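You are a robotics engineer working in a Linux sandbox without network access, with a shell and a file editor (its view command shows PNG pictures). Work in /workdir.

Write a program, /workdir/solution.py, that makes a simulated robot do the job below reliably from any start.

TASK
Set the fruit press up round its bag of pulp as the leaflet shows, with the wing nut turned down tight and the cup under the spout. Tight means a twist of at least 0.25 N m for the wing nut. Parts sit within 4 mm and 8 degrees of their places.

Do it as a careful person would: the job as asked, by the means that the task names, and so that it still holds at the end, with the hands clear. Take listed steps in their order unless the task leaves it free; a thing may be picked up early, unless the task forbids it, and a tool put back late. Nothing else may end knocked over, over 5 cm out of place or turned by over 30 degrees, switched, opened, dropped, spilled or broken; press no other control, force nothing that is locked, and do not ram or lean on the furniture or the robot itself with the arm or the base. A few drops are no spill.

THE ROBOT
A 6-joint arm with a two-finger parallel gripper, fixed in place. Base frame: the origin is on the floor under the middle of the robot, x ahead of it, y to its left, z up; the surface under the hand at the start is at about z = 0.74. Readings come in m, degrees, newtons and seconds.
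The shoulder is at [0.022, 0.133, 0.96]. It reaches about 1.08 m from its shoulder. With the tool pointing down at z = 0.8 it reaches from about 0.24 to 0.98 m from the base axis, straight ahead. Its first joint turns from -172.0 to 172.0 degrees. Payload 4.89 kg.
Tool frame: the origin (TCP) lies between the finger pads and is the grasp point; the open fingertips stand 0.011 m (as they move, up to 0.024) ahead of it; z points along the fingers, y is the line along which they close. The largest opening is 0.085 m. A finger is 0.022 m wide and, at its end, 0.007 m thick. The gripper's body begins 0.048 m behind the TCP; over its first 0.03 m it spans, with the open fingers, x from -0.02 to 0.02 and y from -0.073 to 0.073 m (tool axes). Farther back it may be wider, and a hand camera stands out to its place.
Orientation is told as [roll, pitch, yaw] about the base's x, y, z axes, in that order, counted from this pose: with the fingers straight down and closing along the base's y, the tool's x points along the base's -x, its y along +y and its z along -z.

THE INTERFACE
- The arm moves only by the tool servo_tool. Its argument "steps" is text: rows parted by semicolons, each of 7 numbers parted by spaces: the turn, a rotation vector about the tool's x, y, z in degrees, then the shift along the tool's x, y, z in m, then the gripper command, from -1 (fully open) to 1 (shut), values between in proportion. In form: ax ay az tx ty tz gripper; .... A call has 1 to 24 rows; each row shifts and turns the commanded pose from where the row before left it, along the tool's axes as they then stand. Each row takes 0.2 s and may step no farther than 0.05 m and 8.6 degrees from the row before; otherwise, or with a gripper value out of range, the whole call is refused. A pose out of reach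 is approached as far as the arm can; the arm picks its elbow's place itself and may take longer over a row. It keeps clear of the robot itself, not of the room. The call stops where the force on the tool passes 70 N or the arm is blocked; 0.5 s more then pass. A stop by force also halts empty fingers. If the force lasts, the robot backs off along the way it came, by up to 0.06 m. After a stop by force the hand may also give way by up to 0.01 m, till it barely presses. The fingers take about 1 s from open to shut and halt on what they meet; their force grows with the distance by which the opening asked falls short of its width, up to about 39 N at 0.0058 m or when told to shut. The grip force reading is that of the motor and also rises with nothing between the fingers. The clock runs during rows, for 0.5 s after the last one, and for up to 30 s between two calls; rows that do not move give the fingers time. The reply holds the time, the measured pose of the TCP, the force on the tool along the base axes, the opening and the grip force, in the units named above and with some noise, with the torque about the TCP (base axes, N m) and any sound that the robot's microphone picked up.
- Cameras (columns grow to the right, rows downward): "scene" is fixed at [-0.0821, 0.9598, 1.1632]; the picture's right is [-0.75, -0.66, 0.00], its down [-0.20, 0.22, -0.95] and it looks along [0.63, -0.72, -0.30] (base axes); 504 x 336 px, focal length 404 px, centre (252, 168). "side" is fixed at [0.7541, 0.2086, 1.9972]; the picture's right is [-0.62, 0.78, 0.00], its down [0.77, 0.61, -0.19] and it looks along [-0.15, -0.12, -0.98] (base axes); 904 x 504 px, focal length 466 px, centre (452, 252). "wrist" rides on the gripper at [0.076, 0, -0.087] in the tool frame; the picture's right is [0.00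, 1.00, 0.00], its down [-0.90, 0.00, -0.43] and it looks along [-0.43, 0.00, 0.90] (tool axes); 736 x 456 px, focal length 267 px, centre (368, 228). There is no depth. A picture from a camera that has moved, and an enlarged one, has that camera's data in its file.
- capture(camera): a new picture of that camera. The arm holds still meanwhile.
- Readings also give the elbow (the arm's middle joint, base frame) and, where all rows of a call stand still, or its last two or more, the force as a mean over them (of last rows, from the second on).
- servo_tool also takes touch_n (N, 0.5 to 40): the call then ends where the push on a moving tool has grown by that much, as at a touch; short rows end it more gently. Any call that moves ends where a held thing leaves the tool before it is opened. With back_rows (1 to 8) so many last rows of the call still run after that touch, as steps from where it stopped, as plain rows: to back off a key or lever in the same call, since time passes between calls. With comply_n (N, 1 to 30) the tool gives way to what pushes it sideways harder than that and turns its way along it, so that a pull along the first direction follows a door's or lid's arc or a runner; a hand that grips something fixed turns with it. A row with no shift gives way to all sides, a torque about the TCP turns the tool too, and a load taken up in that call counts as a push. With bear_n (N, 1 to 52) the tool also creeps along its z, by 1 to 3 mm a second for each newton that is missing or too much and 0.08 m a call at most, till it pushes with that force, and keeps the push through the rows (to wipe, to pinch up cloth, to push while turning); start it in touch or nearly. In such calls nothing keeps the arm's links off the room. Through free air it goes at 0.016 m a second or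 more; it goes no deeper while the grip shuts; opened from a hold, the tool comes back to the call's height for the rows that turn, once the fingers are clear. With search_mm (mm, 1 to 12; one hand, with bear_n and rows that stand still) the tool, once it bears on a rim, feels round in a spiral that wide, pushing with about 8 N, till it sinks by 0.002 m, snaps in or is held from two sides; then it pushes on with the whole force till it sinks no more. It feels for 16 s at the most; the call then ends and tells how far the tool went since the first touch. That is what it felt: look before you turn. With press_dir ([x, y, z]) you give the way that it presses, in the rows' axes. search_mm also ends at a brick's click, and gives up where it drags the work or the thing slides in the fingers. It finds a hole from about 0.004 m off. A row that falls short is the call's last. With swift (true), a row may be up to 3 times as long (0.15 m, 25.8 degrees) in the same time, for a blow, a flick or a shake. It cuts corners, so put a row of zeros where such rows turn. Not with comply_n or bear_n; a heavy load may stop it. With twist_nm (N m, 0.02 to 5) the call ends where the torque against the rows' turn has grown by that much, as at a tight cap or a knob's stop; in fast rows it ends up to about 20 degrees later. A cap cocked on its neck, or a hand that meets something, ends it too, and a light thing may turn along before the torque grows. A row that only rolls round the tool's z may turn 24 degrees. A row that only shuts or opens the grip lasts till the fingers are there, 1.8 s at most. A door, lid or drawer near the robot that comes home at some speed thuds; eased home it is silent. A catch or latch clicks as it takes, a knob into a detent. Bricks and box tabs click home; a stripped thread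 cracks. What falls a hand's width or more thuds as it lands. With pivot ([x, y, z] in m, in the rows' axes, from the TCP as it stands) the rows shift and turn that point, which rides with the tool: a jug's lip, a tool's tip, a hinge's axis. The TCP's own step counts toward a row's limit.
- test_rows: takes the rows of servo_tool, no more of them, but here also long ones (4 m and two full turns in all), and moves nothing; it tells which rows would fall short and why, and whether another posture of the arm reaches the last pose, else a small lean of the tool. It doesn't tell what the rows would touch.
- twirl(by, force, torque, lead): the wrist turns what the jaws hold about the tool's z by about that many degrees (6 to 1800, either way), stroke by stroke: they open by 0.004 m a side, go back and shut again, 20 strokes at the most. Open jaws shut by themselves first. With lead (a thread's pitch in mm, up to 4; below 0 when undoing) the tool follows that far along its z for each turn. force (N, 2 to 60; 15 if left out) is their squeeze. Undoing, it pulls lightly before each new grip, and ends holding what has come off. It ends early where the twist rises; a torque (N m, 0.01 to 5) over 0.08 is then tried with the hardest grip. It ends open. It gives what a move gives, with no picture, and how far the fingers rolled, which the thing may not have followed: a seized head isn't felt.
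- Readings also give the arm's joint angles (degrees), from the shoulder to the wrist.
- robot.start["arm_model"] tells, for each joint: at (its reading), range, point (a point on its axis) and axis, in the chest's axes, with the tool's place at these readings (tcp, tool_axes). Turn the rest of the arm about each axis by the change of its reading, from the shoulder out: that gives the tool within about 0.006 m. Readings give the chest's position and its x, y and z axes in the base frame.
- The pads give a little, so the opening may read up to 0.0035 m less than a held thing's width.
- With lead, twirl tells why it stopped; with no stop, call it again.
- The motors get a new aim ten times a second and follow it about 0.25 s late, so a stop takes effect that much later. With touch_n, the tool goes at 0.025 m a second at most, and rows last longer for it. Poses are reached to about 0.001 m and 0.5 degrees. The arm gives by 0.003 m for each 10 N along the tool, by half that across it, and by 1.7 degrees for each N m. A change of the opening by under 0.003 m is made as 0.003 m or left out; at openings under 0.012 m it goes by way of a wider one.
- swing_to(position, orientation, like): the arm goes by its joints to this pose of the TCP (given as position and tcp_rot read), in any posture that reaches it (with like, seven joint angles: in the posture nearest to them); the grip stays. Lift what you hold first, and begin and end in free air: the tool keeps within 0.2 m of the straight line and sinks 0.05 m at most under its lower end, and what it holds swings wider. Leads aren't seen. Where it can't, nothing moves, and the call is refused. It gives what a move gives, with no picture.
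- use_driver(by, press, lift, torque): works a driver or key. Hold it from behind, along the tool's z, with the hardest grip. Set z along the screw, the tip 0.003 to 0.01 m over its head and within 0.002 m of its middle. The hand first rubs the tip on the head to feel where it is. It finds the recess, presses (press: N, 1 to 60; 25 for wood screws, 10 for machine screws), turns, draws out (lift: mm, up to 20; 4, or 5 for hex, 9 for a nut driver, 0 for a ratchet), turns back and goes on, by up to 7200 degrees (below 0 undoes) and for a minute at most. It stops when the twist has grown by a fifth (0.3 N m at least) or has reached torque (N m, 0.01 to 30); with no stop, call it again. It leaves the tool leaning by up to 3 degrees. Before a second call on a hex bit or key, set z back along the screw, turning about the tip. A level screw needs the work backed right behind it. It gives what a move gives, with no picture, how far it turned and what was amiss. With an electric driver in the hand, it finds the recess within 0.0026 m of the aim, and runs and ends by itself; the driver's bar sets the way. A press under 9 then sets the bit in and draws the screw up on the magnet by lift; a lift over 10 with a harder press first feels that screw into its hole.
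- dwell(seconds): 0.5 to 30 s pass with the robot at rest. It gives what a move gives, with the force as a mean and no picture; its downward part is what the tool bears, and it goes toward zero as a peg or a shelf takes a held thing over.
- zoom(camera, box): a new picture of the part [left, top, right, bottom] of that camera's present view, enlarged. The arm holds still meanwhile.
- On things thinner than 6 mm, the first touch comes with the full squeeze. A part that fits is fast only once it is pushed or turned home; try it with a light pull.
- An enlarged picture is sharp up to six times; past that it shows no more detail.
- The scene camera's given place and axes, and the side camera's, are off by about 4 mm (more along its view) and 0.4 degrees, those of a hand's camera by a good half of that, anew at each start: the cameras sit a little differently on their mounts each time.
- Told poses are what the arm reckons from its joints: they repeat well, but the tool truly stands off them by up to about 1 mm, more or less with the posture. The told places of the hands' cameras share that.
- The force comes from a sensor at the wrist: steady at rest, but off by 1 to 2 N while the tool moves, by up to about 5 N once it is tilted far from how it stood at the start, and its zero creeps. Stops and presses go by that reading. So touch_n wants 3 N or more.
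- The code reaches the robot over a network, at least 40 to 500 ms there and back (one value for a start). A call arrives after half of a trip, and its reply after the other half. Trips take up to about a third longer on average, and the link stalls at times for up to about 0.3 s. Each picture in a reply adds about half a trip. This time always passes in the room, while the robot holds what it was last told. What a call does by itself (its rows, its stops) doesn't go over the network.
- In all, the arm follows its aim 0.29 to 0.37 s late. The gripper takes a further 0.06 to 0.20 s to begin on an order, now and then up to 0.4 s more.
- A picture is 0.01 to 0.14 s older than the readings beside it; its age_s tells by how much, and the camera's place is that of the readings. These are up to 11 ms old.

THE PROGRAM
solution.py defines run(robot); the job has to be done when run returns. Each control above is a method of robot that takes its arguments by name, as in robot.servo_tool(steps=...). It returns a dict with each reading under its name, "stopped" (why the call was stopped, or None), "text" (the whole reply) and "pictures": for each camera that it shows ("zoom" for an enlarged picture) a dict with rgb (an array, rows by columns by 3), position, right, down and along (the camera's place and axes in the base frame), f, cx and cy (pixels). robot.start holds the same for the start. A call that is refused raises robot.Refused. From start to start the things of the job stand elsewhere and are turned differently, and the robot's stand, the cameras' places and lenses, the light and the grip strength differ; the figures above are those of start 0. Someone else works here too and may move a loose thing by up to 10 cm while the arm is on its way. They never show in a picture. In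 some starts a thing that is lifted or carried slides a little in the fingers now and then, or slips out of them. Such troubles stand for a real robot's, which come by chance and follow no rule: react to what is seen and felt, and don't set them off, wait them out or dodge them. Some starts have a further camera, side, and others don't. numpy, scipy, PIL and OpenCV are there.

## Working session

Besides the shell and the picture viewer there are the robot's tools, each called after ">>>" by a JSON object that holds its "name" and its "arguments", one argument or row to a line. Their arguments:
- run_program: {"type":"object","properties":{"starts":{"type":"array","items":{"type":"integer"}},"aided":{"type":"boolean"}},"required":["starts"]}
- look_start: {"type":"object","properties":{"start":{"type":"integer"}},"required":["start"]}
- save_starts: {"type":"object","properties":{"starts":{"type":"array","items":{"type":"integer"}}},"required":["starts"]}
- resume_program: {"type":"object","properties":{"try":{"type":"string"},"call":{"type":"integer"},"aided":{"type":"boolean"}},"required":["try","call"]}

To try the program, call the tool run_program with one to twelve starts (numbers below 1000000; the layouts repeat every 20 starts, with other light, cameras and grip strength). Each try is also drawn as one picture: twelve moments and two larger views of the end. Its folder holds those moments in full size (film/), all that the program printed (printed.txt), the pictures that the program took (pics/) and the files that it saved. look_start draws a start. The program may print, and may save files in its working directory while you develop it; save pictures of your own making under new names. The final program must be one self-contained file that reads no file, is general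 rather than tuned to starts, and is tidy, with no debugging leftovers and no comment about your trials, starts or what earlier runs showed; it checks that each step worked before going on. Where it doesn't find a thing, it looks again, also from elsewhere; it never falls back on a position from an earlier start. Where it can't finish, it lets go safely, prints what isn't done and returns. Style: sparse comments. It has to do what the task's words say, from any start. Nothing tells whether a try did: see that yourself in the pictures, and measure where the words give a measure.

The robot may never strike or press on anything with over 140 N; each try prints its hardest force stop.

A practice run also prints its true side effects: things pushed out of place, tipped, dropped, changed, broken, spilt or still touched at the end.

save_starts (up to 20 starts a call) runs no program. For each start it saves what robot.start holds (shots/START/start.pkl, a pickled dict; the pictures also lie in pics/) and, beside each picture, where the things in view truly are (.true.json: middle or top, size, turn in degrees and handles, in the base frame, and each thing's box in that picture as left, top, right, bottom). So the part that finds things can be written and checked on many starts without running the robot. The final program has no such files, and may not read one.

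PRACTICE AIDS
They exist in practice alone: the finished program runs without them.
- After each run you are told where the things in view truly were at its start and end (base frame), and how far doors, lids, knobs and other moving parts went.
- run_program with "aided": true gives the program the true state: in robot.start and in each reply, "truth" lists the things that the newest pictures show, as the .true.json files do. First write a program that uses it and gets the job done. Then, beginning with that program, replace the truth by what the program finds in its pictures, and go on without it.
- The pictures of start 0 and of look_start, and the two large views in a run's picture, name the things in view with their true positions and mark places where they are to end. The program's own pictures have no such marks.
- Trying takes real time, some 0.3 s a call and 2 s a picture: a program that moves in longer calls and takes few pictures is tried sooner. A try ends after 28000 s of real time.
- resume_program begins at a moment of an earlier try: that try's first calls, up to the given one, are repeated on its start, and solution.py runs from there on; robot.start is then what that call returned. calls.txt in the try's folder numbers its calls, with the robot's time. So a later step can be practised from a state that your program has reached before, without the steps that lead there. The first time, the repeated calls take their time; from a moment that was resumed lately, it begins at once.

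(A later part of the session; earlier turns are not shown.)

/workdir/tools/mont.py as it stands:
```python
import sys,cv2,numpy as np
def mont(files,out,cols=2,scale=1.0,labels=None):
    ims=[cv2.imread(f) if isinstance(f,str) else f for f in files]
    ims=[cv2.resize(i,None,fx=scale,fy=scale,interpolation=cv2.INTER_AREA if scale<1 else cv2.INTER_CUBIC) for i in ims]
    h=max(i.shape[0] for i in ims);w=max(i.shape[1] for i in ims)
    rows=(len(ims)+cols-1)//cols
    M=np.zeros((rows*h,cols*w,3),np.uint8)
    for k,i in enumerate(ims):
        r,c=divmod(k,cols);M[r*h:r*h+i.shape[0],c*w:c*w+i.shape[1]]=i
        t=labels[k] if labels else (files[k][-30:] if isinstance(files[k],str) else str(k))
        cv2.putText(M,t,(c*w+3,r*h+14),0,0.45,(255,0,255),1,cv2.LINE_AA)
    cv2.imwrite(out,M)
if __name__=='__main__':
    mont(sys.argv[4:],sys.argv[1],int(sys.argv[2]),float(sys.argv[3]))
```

>>> {"name": "run_program", "arguments": {
  "starts": [0],
  "aided": true
}}

```text
start 0: the program ran to its end; ended at 59 s after 52 calls; force stops 0; side effects: none; picture: runs/004_start0/film.png
truly, at the start (base frame, m): basket half middle [0.672, 0.354, 0.784], turned -5.0 degrees; locking pin middle [0.457, -0.119, 0.769], turned -99.0 degrees; half moon plate middle [0.67, -0.09, 0.753], turned 86.0 degrees; basket half middle [0.45, 0.302, 0.784], turned 93.0 degrees; locking pin middle [0.464, -0.076, 0.769], turned -99.0 degrees; half moon plate middle [0.56, -0.114, 0.753], turned -87.0 degrees; press block middle [0.593, -0.422, 0.75], turned -148.0 degrees; press block middle [0.567, -0.36, 0.75], turned -175.0 degrees; press block middle [0.483, -0.221, 0.75], turned 8.0 degrees; press block middle [0.707, -0.239, 0.75], turned -146.0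 degrees; pressure disc middle [0.754, 0.546, 0.749], turned -73.0 degrees; thrust washer middle [0.612, -0.222, 0.744], turned -156.0 degrees; enamel cup middle [0.489, 0.529, 0.761], turned -62.0 degrees; wing nut middle [0.5, 0.631, 0.753], turned -27.0 degrees
truly, at the end (base frame, m): basket half middle [0.672, 0.354, 0.784], turned -5.0 degrees; locking pin middle [0.457, -0.119, 0.769], turned -99.0 degrees; half moon plate middle [0.67, -0.09, 0.753], turned 86.0 degrees; basket half middle [0.45, 0.302, 0.784], turned 93.0 degrees; locking pin middle [0.464, -0.076, 0.769], turned -99.0 degrees; half moon plate middle [0.56, -0.114, 0.753], turned -87.0 degrees; press block middle [0.593, -0.422, 0.75], turned -148.0 degrees; press block middle [0.567, -0.36, 0.75], turned -175.0 degrees; press block middle [0.483, -0.221, 0.75], turned 8.0 degrees; press block middle [0.707, -0.239, 0.75], turned -146.0 degrees; pressure disc middle [0.754, 0.546, 0.749], turned -73.0 degrees; thrust washer middle [0.612, -0.222, 0.744], turned -156.0 degrees; enamel cup middle [0.489, 0.529, 0.761], turned -62.0 degrees; wing nut middle [0.5, 0.631, 0.753], turned -27.0 degrees
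dict_keys(['stopped', 'text', 'taken', 'truth', 'pictures'])
go [0.4268 0.2458 1.1801] -> [0.4268, 0.2458, 1.1801] [0.0, -0.1, 0.0] [0.1, 0.0, -0.1] 1.0 []
go [0.6309 0.06   1.1388] -> [0.6306, 0.0602, 1.138] [0.1, 25.5, 0.0] [-0.5, 0.2, -0.7] 3.9 []
go [0.6306 0.0602 1.138 ] -> [0.6305, 0.0602, 1.138] [0.1, 25.5, 0.0] [-0.2, 0.0, -0.5] 5.0 []
go [0.6    0.0316 1.139 ] -> [0.6, 0.0318, 1.1396] [-0.2, 15.5, 89.8] [-0.5, -0.3, 0.5] 8.9 []
go [0.6    0.0318 1.1396] -> [0.6, 0.0318, 1.1395] [-0.2, 15.5, 89.8] [-0.1, -0.1, 0.6] 10.0 []
go [0.7082 0.0206 1.1201] -> [0.7086, 0.0207, 1.1195] [0.1, 0.4, 160.1] [0.0, -0.6, 0.1] 13.3 []
go [0.7086 0.0207 1.1195] -> [0.7086, 0.0207, 1.1195] [0.1, 0.4, 160.1] [-0.4, -0.5, 0.1] 14.4 []
go [0.6    0.1752 1.1201] -> [0.7014, 0.0319, 1.1197] [0.1, 0.4, 166.2] [0.2, -0.7, -0.2] 15.7 []
go [0.7014 0.0319 1.1197] -> [0.7014, 0.0317, 1.1196] [0.1, 0.4, 166.1] [0.1, -0.5, 0.0] 16.7 []
go [0.62   0.2946 1.0312] -> [0.701, 0.0353, 1.1186] [0.6, 0.1, 166.7] [0.0, -0.9, 0.1] 17.6 []
go [0.701  0.0353 1.1186] -> [0.7011, 0.0353, 1.1186] [0.5, 0.1, 166.6] [0.0, -0.6, 0.3] 18.8 []
go [0.4012 0.06   1.051 ] -> [0.4011, 0.0584, 1.0513] [-0.5, -29.4, 0.7] [-0.6, -0.5, 0.3] 25.2 []
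go [0.4011 0.0584 1.1   ] -> [0.4013, 0.0583, 1.0998] [-0.5, -29.4, 0.7] [-0.3, -0.5, 0.0] 26.8 []
go [ 0.5027 -0.1432  1.0312] -> [0.5024, -0.1436, 1.031] [0.0, -34.7, 59.7] [0.0, -0.2, -1.3] 29.9 []
go [ 0.5024 -0.1436  1.15  ] -> [0.5024, -0.1426, 1.1505] [-0.1, -34.5, 59.7] [0.1, -0.8, -1.4] 31.6 []
go [0.45 0.3  1.1 ] -> [0.4491, 0.3007, 1.1004] [-0.2, -0.2, 0.1] [-0.1, -0.4, -0.2] 34.3 []
go [0.72 0.55 0.9 ] -> [0.7204, 0.5497, 0.901] [0.4, 0.1, 0.1] [-0.7, -0.5, 0.0] 37.9 []
go [0.7204 0.5497 0.901 ] -> [0.7196, 0.5504, 0.9011] [0.4, 0.1, 0.1] [-0.7, -0.4, -0.2] 40.9 []
-1 0.0853 0.0
go [0.7196 0.5504 0.9011] -> [0.7196, 0.5504, 0.9011] [0.4, 0.1, 0.1] [-0.6, -0.2, -0.3] 43.5 []
-0.5 0.0644 0.1
go [0.7196 0.5504 0.9011] -> [0.7196, 0.5504, 0.9011] [0.4, 0.1, 0.1] [-0.6, -0.2, -0.1] 46.1 []
0 0.0423 0.1
go [0.7196 0.5504 0.9011] -> [0.7196, 0.5504, 0.9011] [0.4, 0.1, 0.1] [-0.5, -0.2, -0.1] 48.7 []
0.5 0.0212 0.0
go [0.7196 0.5504 0.9011] -> [0.7196, 0.5504, 0.9011] [0.4, 0.1, 0.1] [-0.5, -0.5, -0.1] 51.3 []
1 0.0 28.7
go [0.3  0.55 1.  ] -> [0.3, 0.5505, 1.0011] [0.0, 0.2, 44.7] [0.4, -0.3, 0.0] 54.9 []
go [0.3  0.55 1.  ] -> [0.3002, 0.5503, 1.0] [0.1, 0.2, 135.0] [-0.3, -0.6, -0.2] 58.9 []
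```

```bash
cd /workdir; ls runs/004_start0; python3 - <<'E'
import cv2,sys,glob,pickle
sys.path.insert(0,'tools')
from mont import mont
D=pickle.load(open('runs/004_start0/dump.pkl','rb'))
ims=[]
for i,(a,r,z) in enumerate(D):
    p=list((z or r)['pictures'].values())[0]
    ims.append(p['rgb'][:,:,::-1].copy())
print(len(ims))
mont(ims[:4]+ims[6:13]+ims[-2:-1],'v/a.jpg',3,0.88,labels=[str(i) for i in [0,1,2,3,6,7,8,9,10,11,12,18]])
mont(ims[13:],'v/b.jpg',3,0.8)
print([t['name'] for t in D[0][1]['truth']])
E
```

```text
calls.txt
dump.pkl
film
film.png
pics
printed.txt
solution.py
19
['basket half', 'locking pin', 'half moon plate', 'basket half', 'locking pin', 'half moon plate', 'press block', 'press block', 'press block', 'press block', 'pressure disc', 'thrust washer', 'enamel cup', 'wing nut', 'pin holder']
```

View /workdir/v/a.jpg

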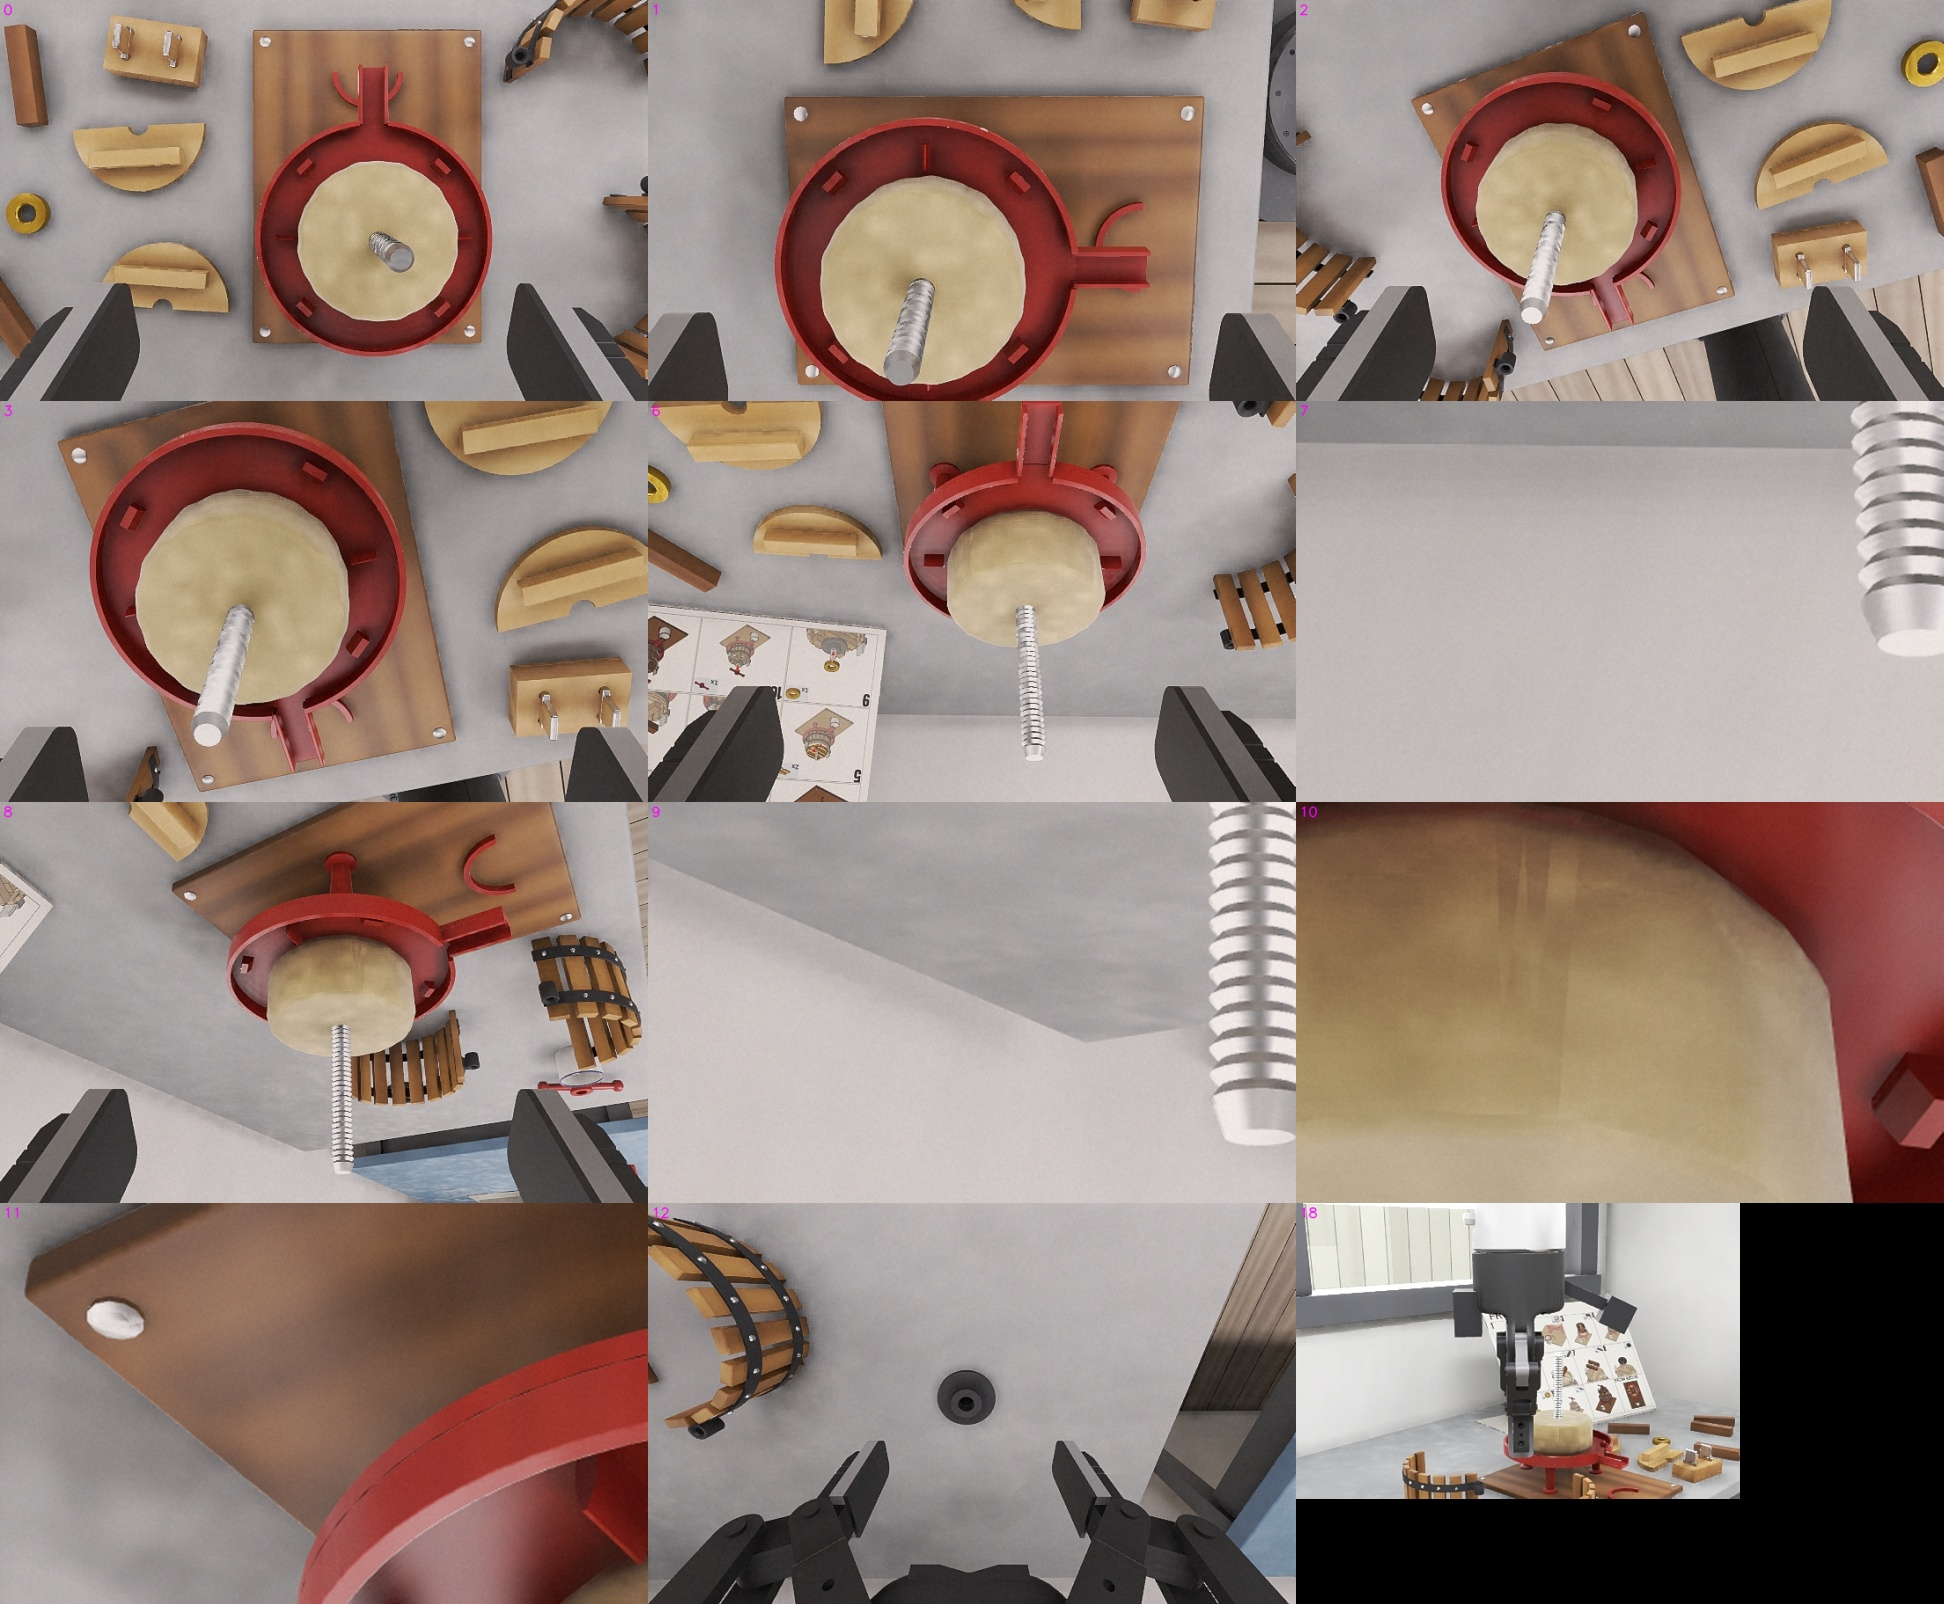

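View /workdir/v/b.jpg

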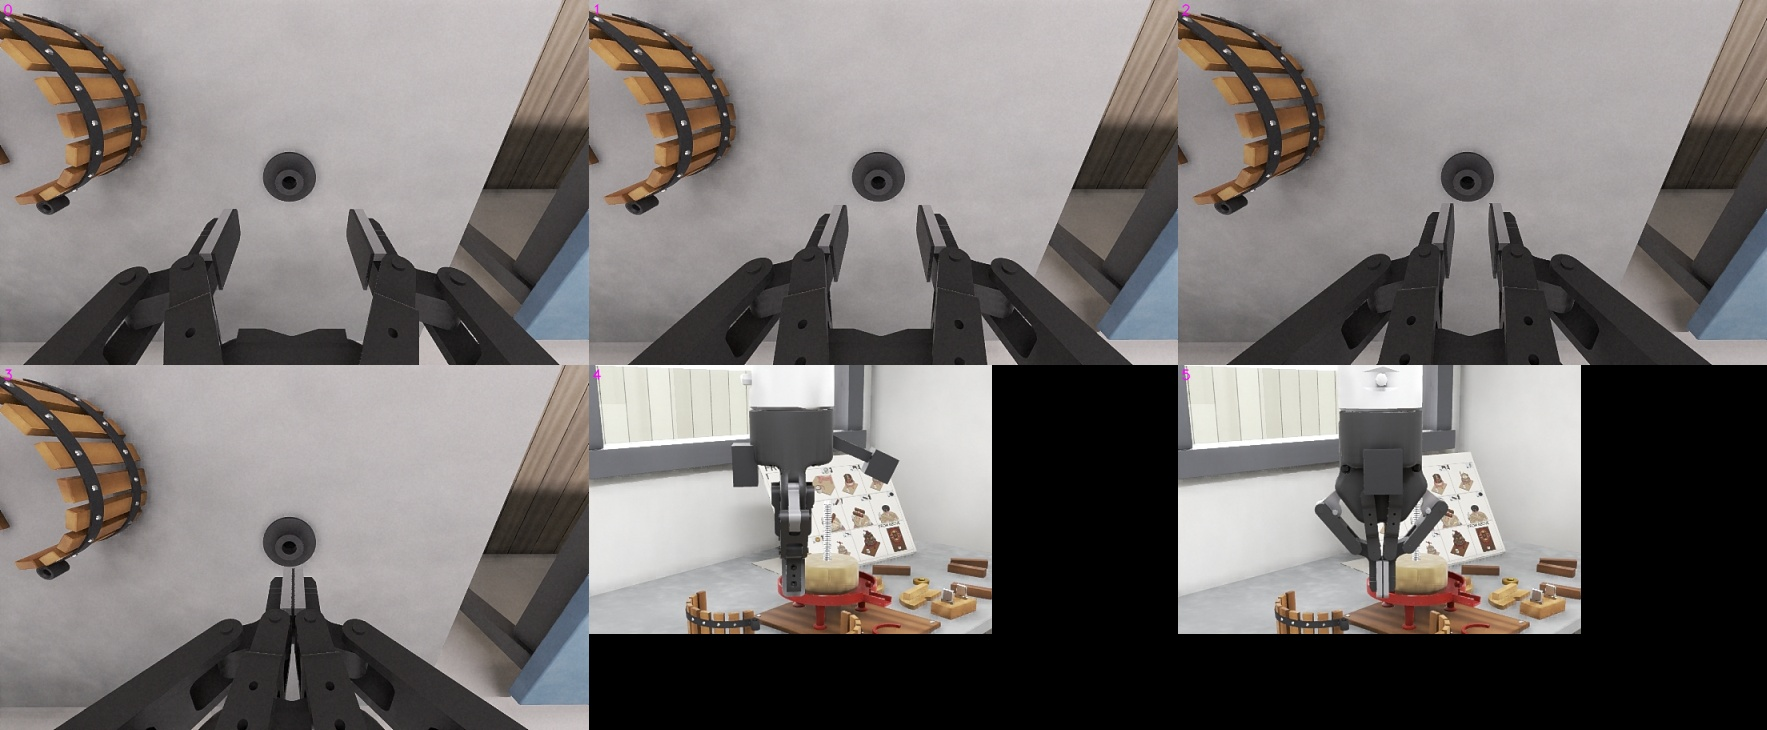

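```bash
cd /workdir; cat > tools/tri.py <<'E'
import numpy as np,json,cv2
def load(f):
    c=json.load(open(f[:-4]+'.json')); c={k:(np.array(v) if isinstance(v,list) else v) for k,v in c.items()}
    c['rgb']=cv2.imread(f)[:,:,::-1].copy(); return c
def ray(p,u,v):
    d=p['along']+p['right']*(u-p['cx'])/p['f']+p['down']*(v-p['cy'])/p['f']; return p['position'],d/np.linalg.norm(d)
def tri(rays):
    A=np.zeros((3,3));b=np.zeros(3)
    for o,d in rays: M=np.eye(3)-np.outer(d,d);A+=M;b+=M@o
    x=np.linalg.solve(A,b); return x,[round(1000*np.linalg.norm(np.cross(x-o,d)),1) for o,d in rays]
def onz(p,u,v,z):
    o,d=ray(p,u,v); return o+d*(z-o[2])/d[2]
E
python3 - <<'E'
import sys,pickle,numpy as np
sys.path.insert(0,'tools')
from tri import *
np.set_printoptions(precision=4,suppress=True)
D=pickle.load(open('runs/004_start0/dump.pkl','rb'))
P=[list((z or r)['pictures'].values())[0] for a,r,z in D]
order=[0,1,2,3,6,7,8,9,10,11,12,18]
def R(x,y):
    k=int(y//401)*3+int(x//648); return ray(P[order[k]],(x%648)/.88,(y%401)/.88)
for n,pts in dict(top=[(399,259),(902,369),(1531,315),(208,735),(1034,757),(343,1170)],
  s1=[(265,42),(1187,113),(567,916),(1722,291),(439,733)][0:2]+[(1722,291),(439,733)],s2=[(469,42),(1176,371),(567,916),(1549,342),(208,779)],s3=[(265,331),(800,113),(190,896),(1634,31)],s4=[(469,331),(812,372),(1427,108),(79,456)],
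  bagc=[(378,241),(922,287),(1555,217),(241,611),(1026,607),(341,1026)],spoutL=[(359,65),(1149,247),(1633,323)],spoutR=[(388,65),(1149,289),(1609,329)]).items():
    print(n,*tri([R(*p) for p in pts]))
E
```

```text
top [0.6289 0.1003 0.9735] [np.float64(1.1), np.float64(0.6), np.float64(1.2), np.float64(0.8), np.float64(0.3), np.float64(0.9)]
s1 [0.4512 0.0045 0.7565] [np.float64(0.4), np.float64(0.3), np.float64(0.6), np.float64(0.3)]
s2 [0.448  0.1971 0.7506] [np.float64(1.8), np.float64(0.6), np.float64(0.6), np.float64(1.6), np.float64(0.5)]
s3 [0.7212 0.0044 0.7518] [np.float64(0.4), np.float64(0.4), np.float64(0.4), np.float64(0.5)]
s4 [0.721  0.1959 0.7538] [np.float64(0.6), np.float64(1.1), np.float64(0.6), np.float64(0.3)]
bagc [0.6294 0.1006 0.8568] [np.float64(0.8), np.float64(0.8), np.float64(0.7), np.float64(1.1), np.float64(0.4), np.float64(0.9)]
spoutL [0.4881 0.0878 0.8157] [np.float64(0.7), np.float64(1.7), np.float64(1.1)]
spoutR [0.4876 0.1128 0.8148] [np.float64(0.5), np.float64(1.1), np.float64(0.7)]
```

```bash
mkdir -p /workdir/src; cd /workdir; cat > src/a_geom.py <<'E'
"""Sets the fruit press up as its leaflet shows.

Parts are found by colour and outline in the hand camera's pictures and measured by fitting
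the edges of small 3D models: on the table, in the fingers and again in their places.
"""
import cv2
import numpy as np
from scipy.spatial.transform import Rotation

MM = 0.001
EX, EY, EZ = np.eye(3)


# ---------------------------------------------------------------- poses

def pose(p=(0, 0, 0), rot=None):
    T = np.eye(4)
    T[:3, 3] = p
    if rot is not None:
        T[:3, :3] = rot
    return T


def shift(x=0.0, y=0.0, z=0.0):
    return pose((x, y, z))


def turn(axis, degrees):
    return pose(rot=Rotation.from_rotvec(np.radians(degrees) * np.asarray(axis, float)).as_matrix())


def spot(x, y, z, yaw=0.0):
    return shift(x, y, z) @ turn(EZ, yaw)


def twist(v):
    return pose(v[:3], Rotation.from_rotvec(v[3:]).as_matrix())


def untwist(T):
    return np.r_[T[:3, 3], Rotation.from_matrix(T[:3, :3]).as_rotvec()]


def inv(T):
    return pose(-T[:3, :3].T @ T[:3, 3], T[:3, :3].T)


def apply(T, points):
    return np.asarray(points, float) @ T[:3, :3].T + T[:3, 3]


def norm(v):
    return np.linalg.norm(v, axis=-1)


def unit(v):
    return v / np.maximum(norm(v), 1e-12)[..., None]


def wrap(degrees, period=360.0):
    return (degrees + period / 2) % period - period / 2


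def bearing(v):
    return np.degrees(np.arctan2(v[1], v[0]))


def angle(a, b):
    return np.degrees(np.arccos(np.clip(unit(a) @ unit(b), -1, 1)))


def gap(A, B):
    """Distance (m) and angle (degrees) between two poses."""
    d = untwist(inv(A) @ B)
    return norm(d[:3]), np.degrees(norm(d[3:]))


# ---------------------------------------------------------------- meshes (sizes in mm)

def loft(rings, closed=False):
    """Skin over a row of convex polygons with equally many corners."""
    rings = np.asarray(rings, float)
    n, m = rings.shape[:2]
    faces = []
    for i in range(n if closed else n - 1):
        for j in range(m):
            a, b = i * m + j, i * m + (j + 1) % m
            c, d = (i + 1) % n * m + (j + 1) % m, (i + 1) % n * m + j
            faces += [(a, b, c), (a, c, d)]
    if not closed:
        last = (n - 1) * m
        for j in range(1, m - 1):
            faces += [(0, j + 1, j), (last, last + j, last + j + 1)]
    points, faces = rings.reshape(-1, 3) * MM, np.array(faces)
    if np.linalg.det(points[faces]).sum() < 0:
        faces = faces[:, ::-1]
    return points, faces


def box(x0, x1, y0, y1, z0, z1):
    return loft([[(x0, y0, z), (x1, y0, z), (x1, y1, z), (x0, y1, z)] for z in (z0, z1)])


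def ring(profile, n=32, span=None):
    """A (radius, height) outline swept round z, wholly or over a span of degrees."""
    turns = np.radians(np.linspace(*span, n + 1) if span else np.arange(n) * 360 / n)
    return loft([[(r * np.cos(t), r * np.sin(t), z) for r, z in profile] for t in turns], not span)


def tube(r0, r1, z0, z1, n=32, span=None):
    return ring([(r0, z0), (r1, z0), (r1, z1), (r0, z1)], n, span)


def rod(profile, n=16):
    turns = np.arange(n) * 2 * np.pi / n
    return loft([[(r * np.cos(t), r * np.sin(t), z) for t in turns] for r, z in profile])


def put(solid, T):
    return apply(T, solid[0]), solid[1]


class Mesh:
    def __init__(self, *solids):
        """Each solid is (material, (points, faces))."""
        starts = np.cumsum([0] + [len(s[0]) for _, s in solids])
        self.points = np.vstack([s[0] for _, s in solids])
        self.faces = np.vstack([s[1] + k for (_, s), k in zip(solids, starts)])
        self.material = np.concatenate([[m] * len(s[1]) for m, s in solids])
        a, b, c = self.points[self.faces].transpose(1, 0, 2)
        self.normals = unit(np.cross(b - a, c - a))
        sides = np.sort(self.faces[:, [[0, 1], [1, 2], [2, 0]]].reshape(-1, 2), axis=1)
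        order = np.lexsort(sides.T)
        self.edges = sides[order[::2]]
        self.edge_faces = order.reshape(-1, 2) // 3
        n0, n1 = self.normals[self.edge_faces].transpose(1, 0, 2)
        self.sharp = (n0 * n1).sum(1) < 0.75
        self.middle = (self.points.min(0) + self.points.max(0)) / 2
        self.radius = norm(self.points - self.middle).max()


E
cat > src/c_view.py <<'E'
# ---------------------------------------------------------------- pictures and edge fitting

class View:
    """A picture with its camera; `mount` corrects the camera's told place."""

    def __init__(self, picture, tool, width, mount):
        axes = np.column_stack([picture[k] for k in ("right", "down", "along")])
        self.told = pose(picture["position"], Rotation.from_matrix(axes).as_matrix())
        self.camera = self.told @ mount
        self.f = picture["f"]
        self.centre = np.array([picture["cx"], picture["cy"]]) - 0.5
        self.rgb = np.asarray(picture["rgb"])[..., :3]
        self.size = np.array(self.rgb.shape[1::-1])
        self.tool = tool
        self.hand = [(hand_mesh(width), tool)]
        smooth = cv2.GaussianBlur(self.rgb.astype(np.float32), (0, 0), 0.8)
        self.log = np.log(smooth + 20)

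    @property
    def eye(self):
        return self.camera[:3, 3]

    def project(self, points):
        q = apply(inv(self.camera), points)
        return self.f * q[..., :2] / np.maximum(q[..., 2:], 1e-3) + self.centre

    def on_level(self, pixels, z):
        q = (np.asarray(pixels, float) - self.centre) / self.f
        rays = np.concatenate([q, np.ones(q.shape[:-1] + (1,))], -1) @ self.camera[:3, :3].T
        return self.eye + rays * (z - self.eye[2]) / np.minimum(rays[..., 2:], -0.05)

    def scale(self, point):
        """Pixels to the metre at a point."""
        return self.f / max((point - self.eye) @ self.camera[:3, 2], 0.02)

    def inside(self, pixels, margin=0):
        return np.all((pixels >= margin) & (pixels <= self.size - 1 - margin), -1)

    def hidden(self, points, bodies):
        rays = points - self.eye
        limit = (1 + 0.0004 / norm(rays))[:, None]
        out = np.zeros(len(points), bool)
        for mesh, T in bodies:
            middle = apply(T, mesh.middle) - self.eye
            near = np.flatnonzero(~out & (norm(np.cross(unit(rays), middle)) < mesh.radius))
            if not len(near):
                continue
            corners = (apply(T, mesh.points) - self.eye)[mesh.faces]
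            front = corners[np.linalg.det(corners) < -1e-13]
            parts = np.linalg.inv(front).astype(np.float32)
            a, b, c = (rays[near].astype(np.float32) @ parts[:, :, k].T for k in range(3))
            out[near] = ((a >= 0) & (b >= 0) & (c >= 0) & (a + b + c > limit[near])).any(1)
        return out

    def outline(self, mesh, T, others=(), count=500):
        """Points along the visible edges of a mesh, and the edges' directions, in its own frame."""
        eye = apply(inv(T), self.eye)
        ends = mesh.points[mesh.edges]
        facing = np.einsum("efk,ek->ef", mesh.normals[mesh.edge_faces], unit(eye - ends[:, 0]))
        rim = (facing[:, 0] > 0) != (facing[:, 1] > 0)
        keep = rim | (mesh.sharp & (facing.min(1) > 0.12))
        ends, rim = ends[keep], rim[keep]
        pixels = self.project(apply(T, ends))
        lengths = np.minimum(norm(pixels[:, 1] - pixels[:, 0]), 2000)
        total = np.cumsum(lengths)
        stride = max(3.0, total[-1] / (2 * count))
        marks = np.arange(stride / 2, total[-1], stride)
        which = np.searchsorted(total, marks)
        along = ends[which, 1] - ends[which, 0]
        points = ends[which, 1] - along * ((total[which] - marks) / lengths[which])[:, None]
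        world = apply(T, points)
        seen = self.inside(self.project(world), 3)
        seen[seen] = ~self.hidden(world[seen], [(mesh, T), *others, *self.hand])
        return points[seen], unit(along[seen]), rim[which][seen]

    def across(self, points, along):
        pixels = self.project(points)
        tangent = unit(self.project(points + 1e-4 * along) - pixels)
        return pixels, tangent[:, ::-1] * [1, -1]

    def find_edges(self, pixels, normals, reach):
        """Offset and strength of the likeliest picture edge across each point."""
        steps = np.arange(-np.ceil(reach) - 3, np.ceil(reach) + 4)
        profile = 0
        for side in (-2, 0, 2):
            at = (pixels + side * normals[:, ::-1] * [1, -1])[:, None] + steps[:, None] * normals[:, None]
            profile = profile + cv2.remap(self.log, at.astype(np.float32), None, cv2.INTER_LINEAR,
                                          borderMode=cv2.BORDER_REPLICATE) / 3
        slope = profile[:, 2:] - profile[:, :-2]
        grey = slope.mean(2, keepdims=True)
        strength = np.sqrt(grey[..., 0] ** 2 + 3 * ((slope - grey) ** 2).sum(2))
        before, here, after = strength[:, :-2], strength[:, 1:-1], strength[:, 2:]
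        steps = steps[2:-2]
        merit = here / (here + 0.12) * np.exp(-1.5 * (steps / reach) ** 2)
        best = np.argmax(merit * ((here >= before) & (here > after)), 1)
        b, h, a = (s[np.arange(len(best)), best] for s in (before, here, after))
        peak = (h >= b) & (h > a)
        return steps[best] + np.clip(0.5 * (a - b) / np.maximum(2 * h - a - b, 1e-6), -0.5, 0.5), h * peak

    def match(self, T, points, along, reach):
        """Edge equations for a small twist of the body and one of the camera (metres)."""
        world = apply(T, points)
        pixels, normals = self.across(world, along @ T[:3, :3].T)
        q = apply(inv(self.camera), world)
        per_metre = self.f / q[:, 2]
        span = max(2.5, reach * np.median(per_metre))
        offset, strength = self.find_edges(pixels, normals, span)
        slope = np.c_[normals, -(normals * q[:, :2]).sum(1) / q[:, 2]]
        own = slope @ self.camera[:3, :3].T @ T[:3, :3]
        trust = np.clip((strength - 0.02) / 0.08, 0, 1)
        return (np.c_[own, np.cross(points, own)], -np.c_[slope, np.cross(q, slope)],
                offset / per_metre, trust, span / per_metre)


E
cat > src/b_models.py <<'E'
def hand_mesh(width):
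    return Mesh(('black',box(-1,1,-1,1,-100,-99)))
E
cat > tools/meas.py <<'E'
import sys,pickle,json,glob
sys.path.insert(0,'/workdir/tools')
for f in ['a_geom','b_models','c_view']: exec(open(f'/workdir/src/{f}.py').read())
from tri import load
from mont import mont
np.set_printoptions(precision=4,suppress=True,linewidth=160)
def mkview(p,mount=np.eye(4),width=0.0853):
    v=View(p,np.eye(4),width,mount)
    c=25.5; CAM=pose((0.076,0,-0.087),np.column_stack([[0,1,0],[-np.cos(np.radians(c)),0,-np.sin(np.radians(c))],[-np.sin(np.radians(c)),0,np.cos(np.radians(c))]]))
    v.tool=v.told@inv(CAM); v.hand=[(hand_mesh(width),v.tool)]
    return v
def draw(v,bodies,s=2,crop=None):
    im=cv2.resize(v.rgb[:,:,::-1],None,fx=s,fy=s,interpolation=cv2.INTER_CUBIC)
    for i,(m,T) in enumerate(bodies):
        p,a,r=v.outline(m,T,bodies[:i]+bodies[i+1:],count=1500)
        for q in (v.project(apply(T,p))+0.5)*s-0.5: cv2.circle(im,(int(q[0]*16),int(q[1]*16)),10,(0,255,0),-1,cv2.LINE_AA,4)
    return im
def shapefit(build,par,free,items,poses,mount,freemount=False,reaches=(4,3,2,1.5,1,1,.7,.7),dof=(0,1,5)):
    # items: (view, pose index)
    from scipy.spatial import cKDTree
    par=dict(par); poses=list(poses)
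    for reach in reaches:
        m=build(**par); dm=[]
        for k in free:
            q=dict(par); q[k]+=0.1; dm.append((build(**q).points-m.points)/0.1)
        N=len(free)+6*len(poses)+6; A=[];B=[];W=[]
        for v,i in items:
            v.camera=v.told@mount; T=poses[i]
            p,a,rim=v.outline(m,T,count=900)
            if len(p)<5: continue
            J,Jc,r,t,sp=v.match(T,p,a,reach*MM)
            e=m.points[m.edges]; d=e[:,1]-e[:,0]
            tt=np.clip(np.einsum('pek,ek->pe',p[:,None]-e[None,:,0],d)/(d*d).sum(1),0,1)
            dist=norm(e[None,:,0]+tt[...,None]*d[None]-p[:,None]); w=dist.argmin(1); tt=tt[np.arange(len(p)),w][:,None]
            row=np.zeros((len(p),N))
            for j,dd in enumerate(dm): row[:,j]=((dd[m.edges[w,0]]*(1-tt)+dd[m.edges[w,1]]*tt)*J[:,:3]).sum(1)
            row[:,len(free)+6*i:len(free)+6*i+6]=J; row[:,-6:]=Jc
            A.append(row);B.append(r);W.append(np.c_[t,sp])
        A=np.vstack(A);B=np.concatenate(B);W=np.vstack(W)
        lam=np.r_[np.full(len(free),1e-6*.5),np.tile([1e-2 if k in dof and k<3 else 1e-5 if k in dof else 1e9 for k in range(6)],len(poses)),([1e-2]*3+[1e-3]*3) if freemount else [1e9]*6]
        x=np.zeros(N)
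        for _ in range(8):
            w=W[:,0]/(1+((B-A@x)/(0.3*W[:,1]))**2)**2
            x=np.linalg.solve((A.T*w)@A+np.diag(lam),(A.T*w)@B)
        for j,k in enumerate(free): par[k]+=x[j]
        for i in range(len(poses)): poses[i]=poses[i]@twist(x[len(free)+6*i:len(free)+6*i+6])
        mount=mount@twist(x[-6:])
    for v,i in items: v.camera=v.told@mount
    res=(B-A@x); print('rms mm',1000*np.sqrt((w*res**2).sum()/w.sum()),'inl',w.mean())
    print({k:round(float(v),2) for k,v in par.items()})
    for T in poses: print(T[:3,3],round(bearing(T[:3,0]),2))
    print('mount',untwist(mount)[:3]*1000,np.degrees(untwist(mount)[3:]))
    return par,poses,mount
E
cat > tools/m_press.py <<'E'
exec(open('/workdir/tools/meas.py').read())
D=pickle.load(open('runs/004_start0/dump.pkl','rb'))
V=[mkview(D[i][2]['pictures']['zoom']) for i in [0,1,2,3,6,8]]+[mkview(load(f'runs/003_start0/pics/{n}_zoom.png')) for n in ['062','067']]+[mkview(load('runs/002_start0/pics/011_zoom.png'))]
def build(bx0,bx1,by,bz,R,Ri,z0,zf,z1,sx,sy,syi,sz0,sz1,bagr,bagz,top,cx,cr0,cr1,cz,scr,sin):
    S=[('b',box(bx0,bx1,-by,by,0,bz)),('r',rod([(R,z0),(R,zf)],48)),('r',tube(Ri,R,zf,z1,48,(7,353))),
       ('r',box(R,sx,-sy,sy,z0,sz0)),('r',box(R,sx,-sy,-syi,sz0,sz1)),('r',box(R,sx,syi,sy,sz0,sz1)),
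       ('p',rod([(bagr,zf),(bagr,bagz-5),(bagr-5,bagz)],32)),('s',rod([(7,bagz),(7,top-6),(5,top)],16)),
       ('r',put(tube(cr0,cr1,bz,cz,16,(100,260)),shift(cx*MM)))]
    for x in (bx0+sin,bx1-sin):
        for y in (-by+sin,by-sin): S.append(('s',put(rod([(scr,bz),(scr,bz+1)],12),shift(x*MM,y*MM))))
    return Mesh(*S)
par=dict(bx0=-104,bx1=191,by=108,bz=12,R=94,Ri=90,z0=60,zf=66,z1=78,sx=141,sy=12,syi=9,sz0=66,sz1=76,bagr=58,bagz=117,top=233.5,cx=137,cr0=29,cr1=33,cz=17,scr=5,sin=12)
T=spot(0.629,0.1004,0.74,180)
if __name__=='__main__':
    par,Ts,mount=shapefit(build,par,list(par),[(v,0) for v in V],[T],np.eye(4),False,reaches=(6,5,4,3,3))
    par,Ts,mount=shapefit(build,par,list(par),[(v,0) for v in V],Ts,mount,True,reaches=(3,3,2,2,1.5,1.5,1,1,1))
    mont([draw(V[i],[(build(**par),Ts[0])]) for i in (0,1,5,7)],'v/a.jpg',2,0.67)
E
python3 tools/m_press.py
```

```text
rms mm 0.4290435865573019 inl 0.5352450254144812
{'bx0': -103.22, 'bx1': 192.17, 'by': 107.6, 'bz': 10.41, 'R': 92.14, 'Ri': 92.12, 'z0': 57.63, 'zf': 67.66, 'z1': 79.87, 'sx': 141.7, 'sy': 11.83, 'syi': 9.26, 'sz0': 64.75, 'sz1': 75.78, 'bagr': 60.42, 'bagz': 120.65, 'top': 234.51, 'cx': 143.31, 'cr0': 28.84, 'cr1': 28.92, 'cz': 14.45, 'scr': 4.75, 'sin': 11.27}
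[0.629  0.1005 0.74  ] 179.98
mount [-0. -0. -0.] [ 0. -0. -0.]
rms mm 0.21051569190592073 inl 0.49308297790166566
{'bx0': -102.94, 'bx1': 190.91, 'by': 107.11, 'bz': 9.64, 'R': 91.52, 'Ri': 91.51, 'z0': 57.05, 'zf': 66.77, 'z1': 79.06, 'sx': 140.94, 'sy': 11.9, 'syi': 9.1, 'sz0': 64.3, 'sz1': 74.99, 'bagr': 60.05, 'bagz': 119.49, 'top': 232.78, 'cx': 149.18, 'cr0': 32.89, 'cr1': 32.78, 'cz': 16.27, 'scr': 5.0, 'sin': 11.28}
[0.6287 0.1001 0.74  ] -179.96
mount [-0.0475 -0.2049  3.1076] [ 0.0815 -0.0124 -0.0414]
```

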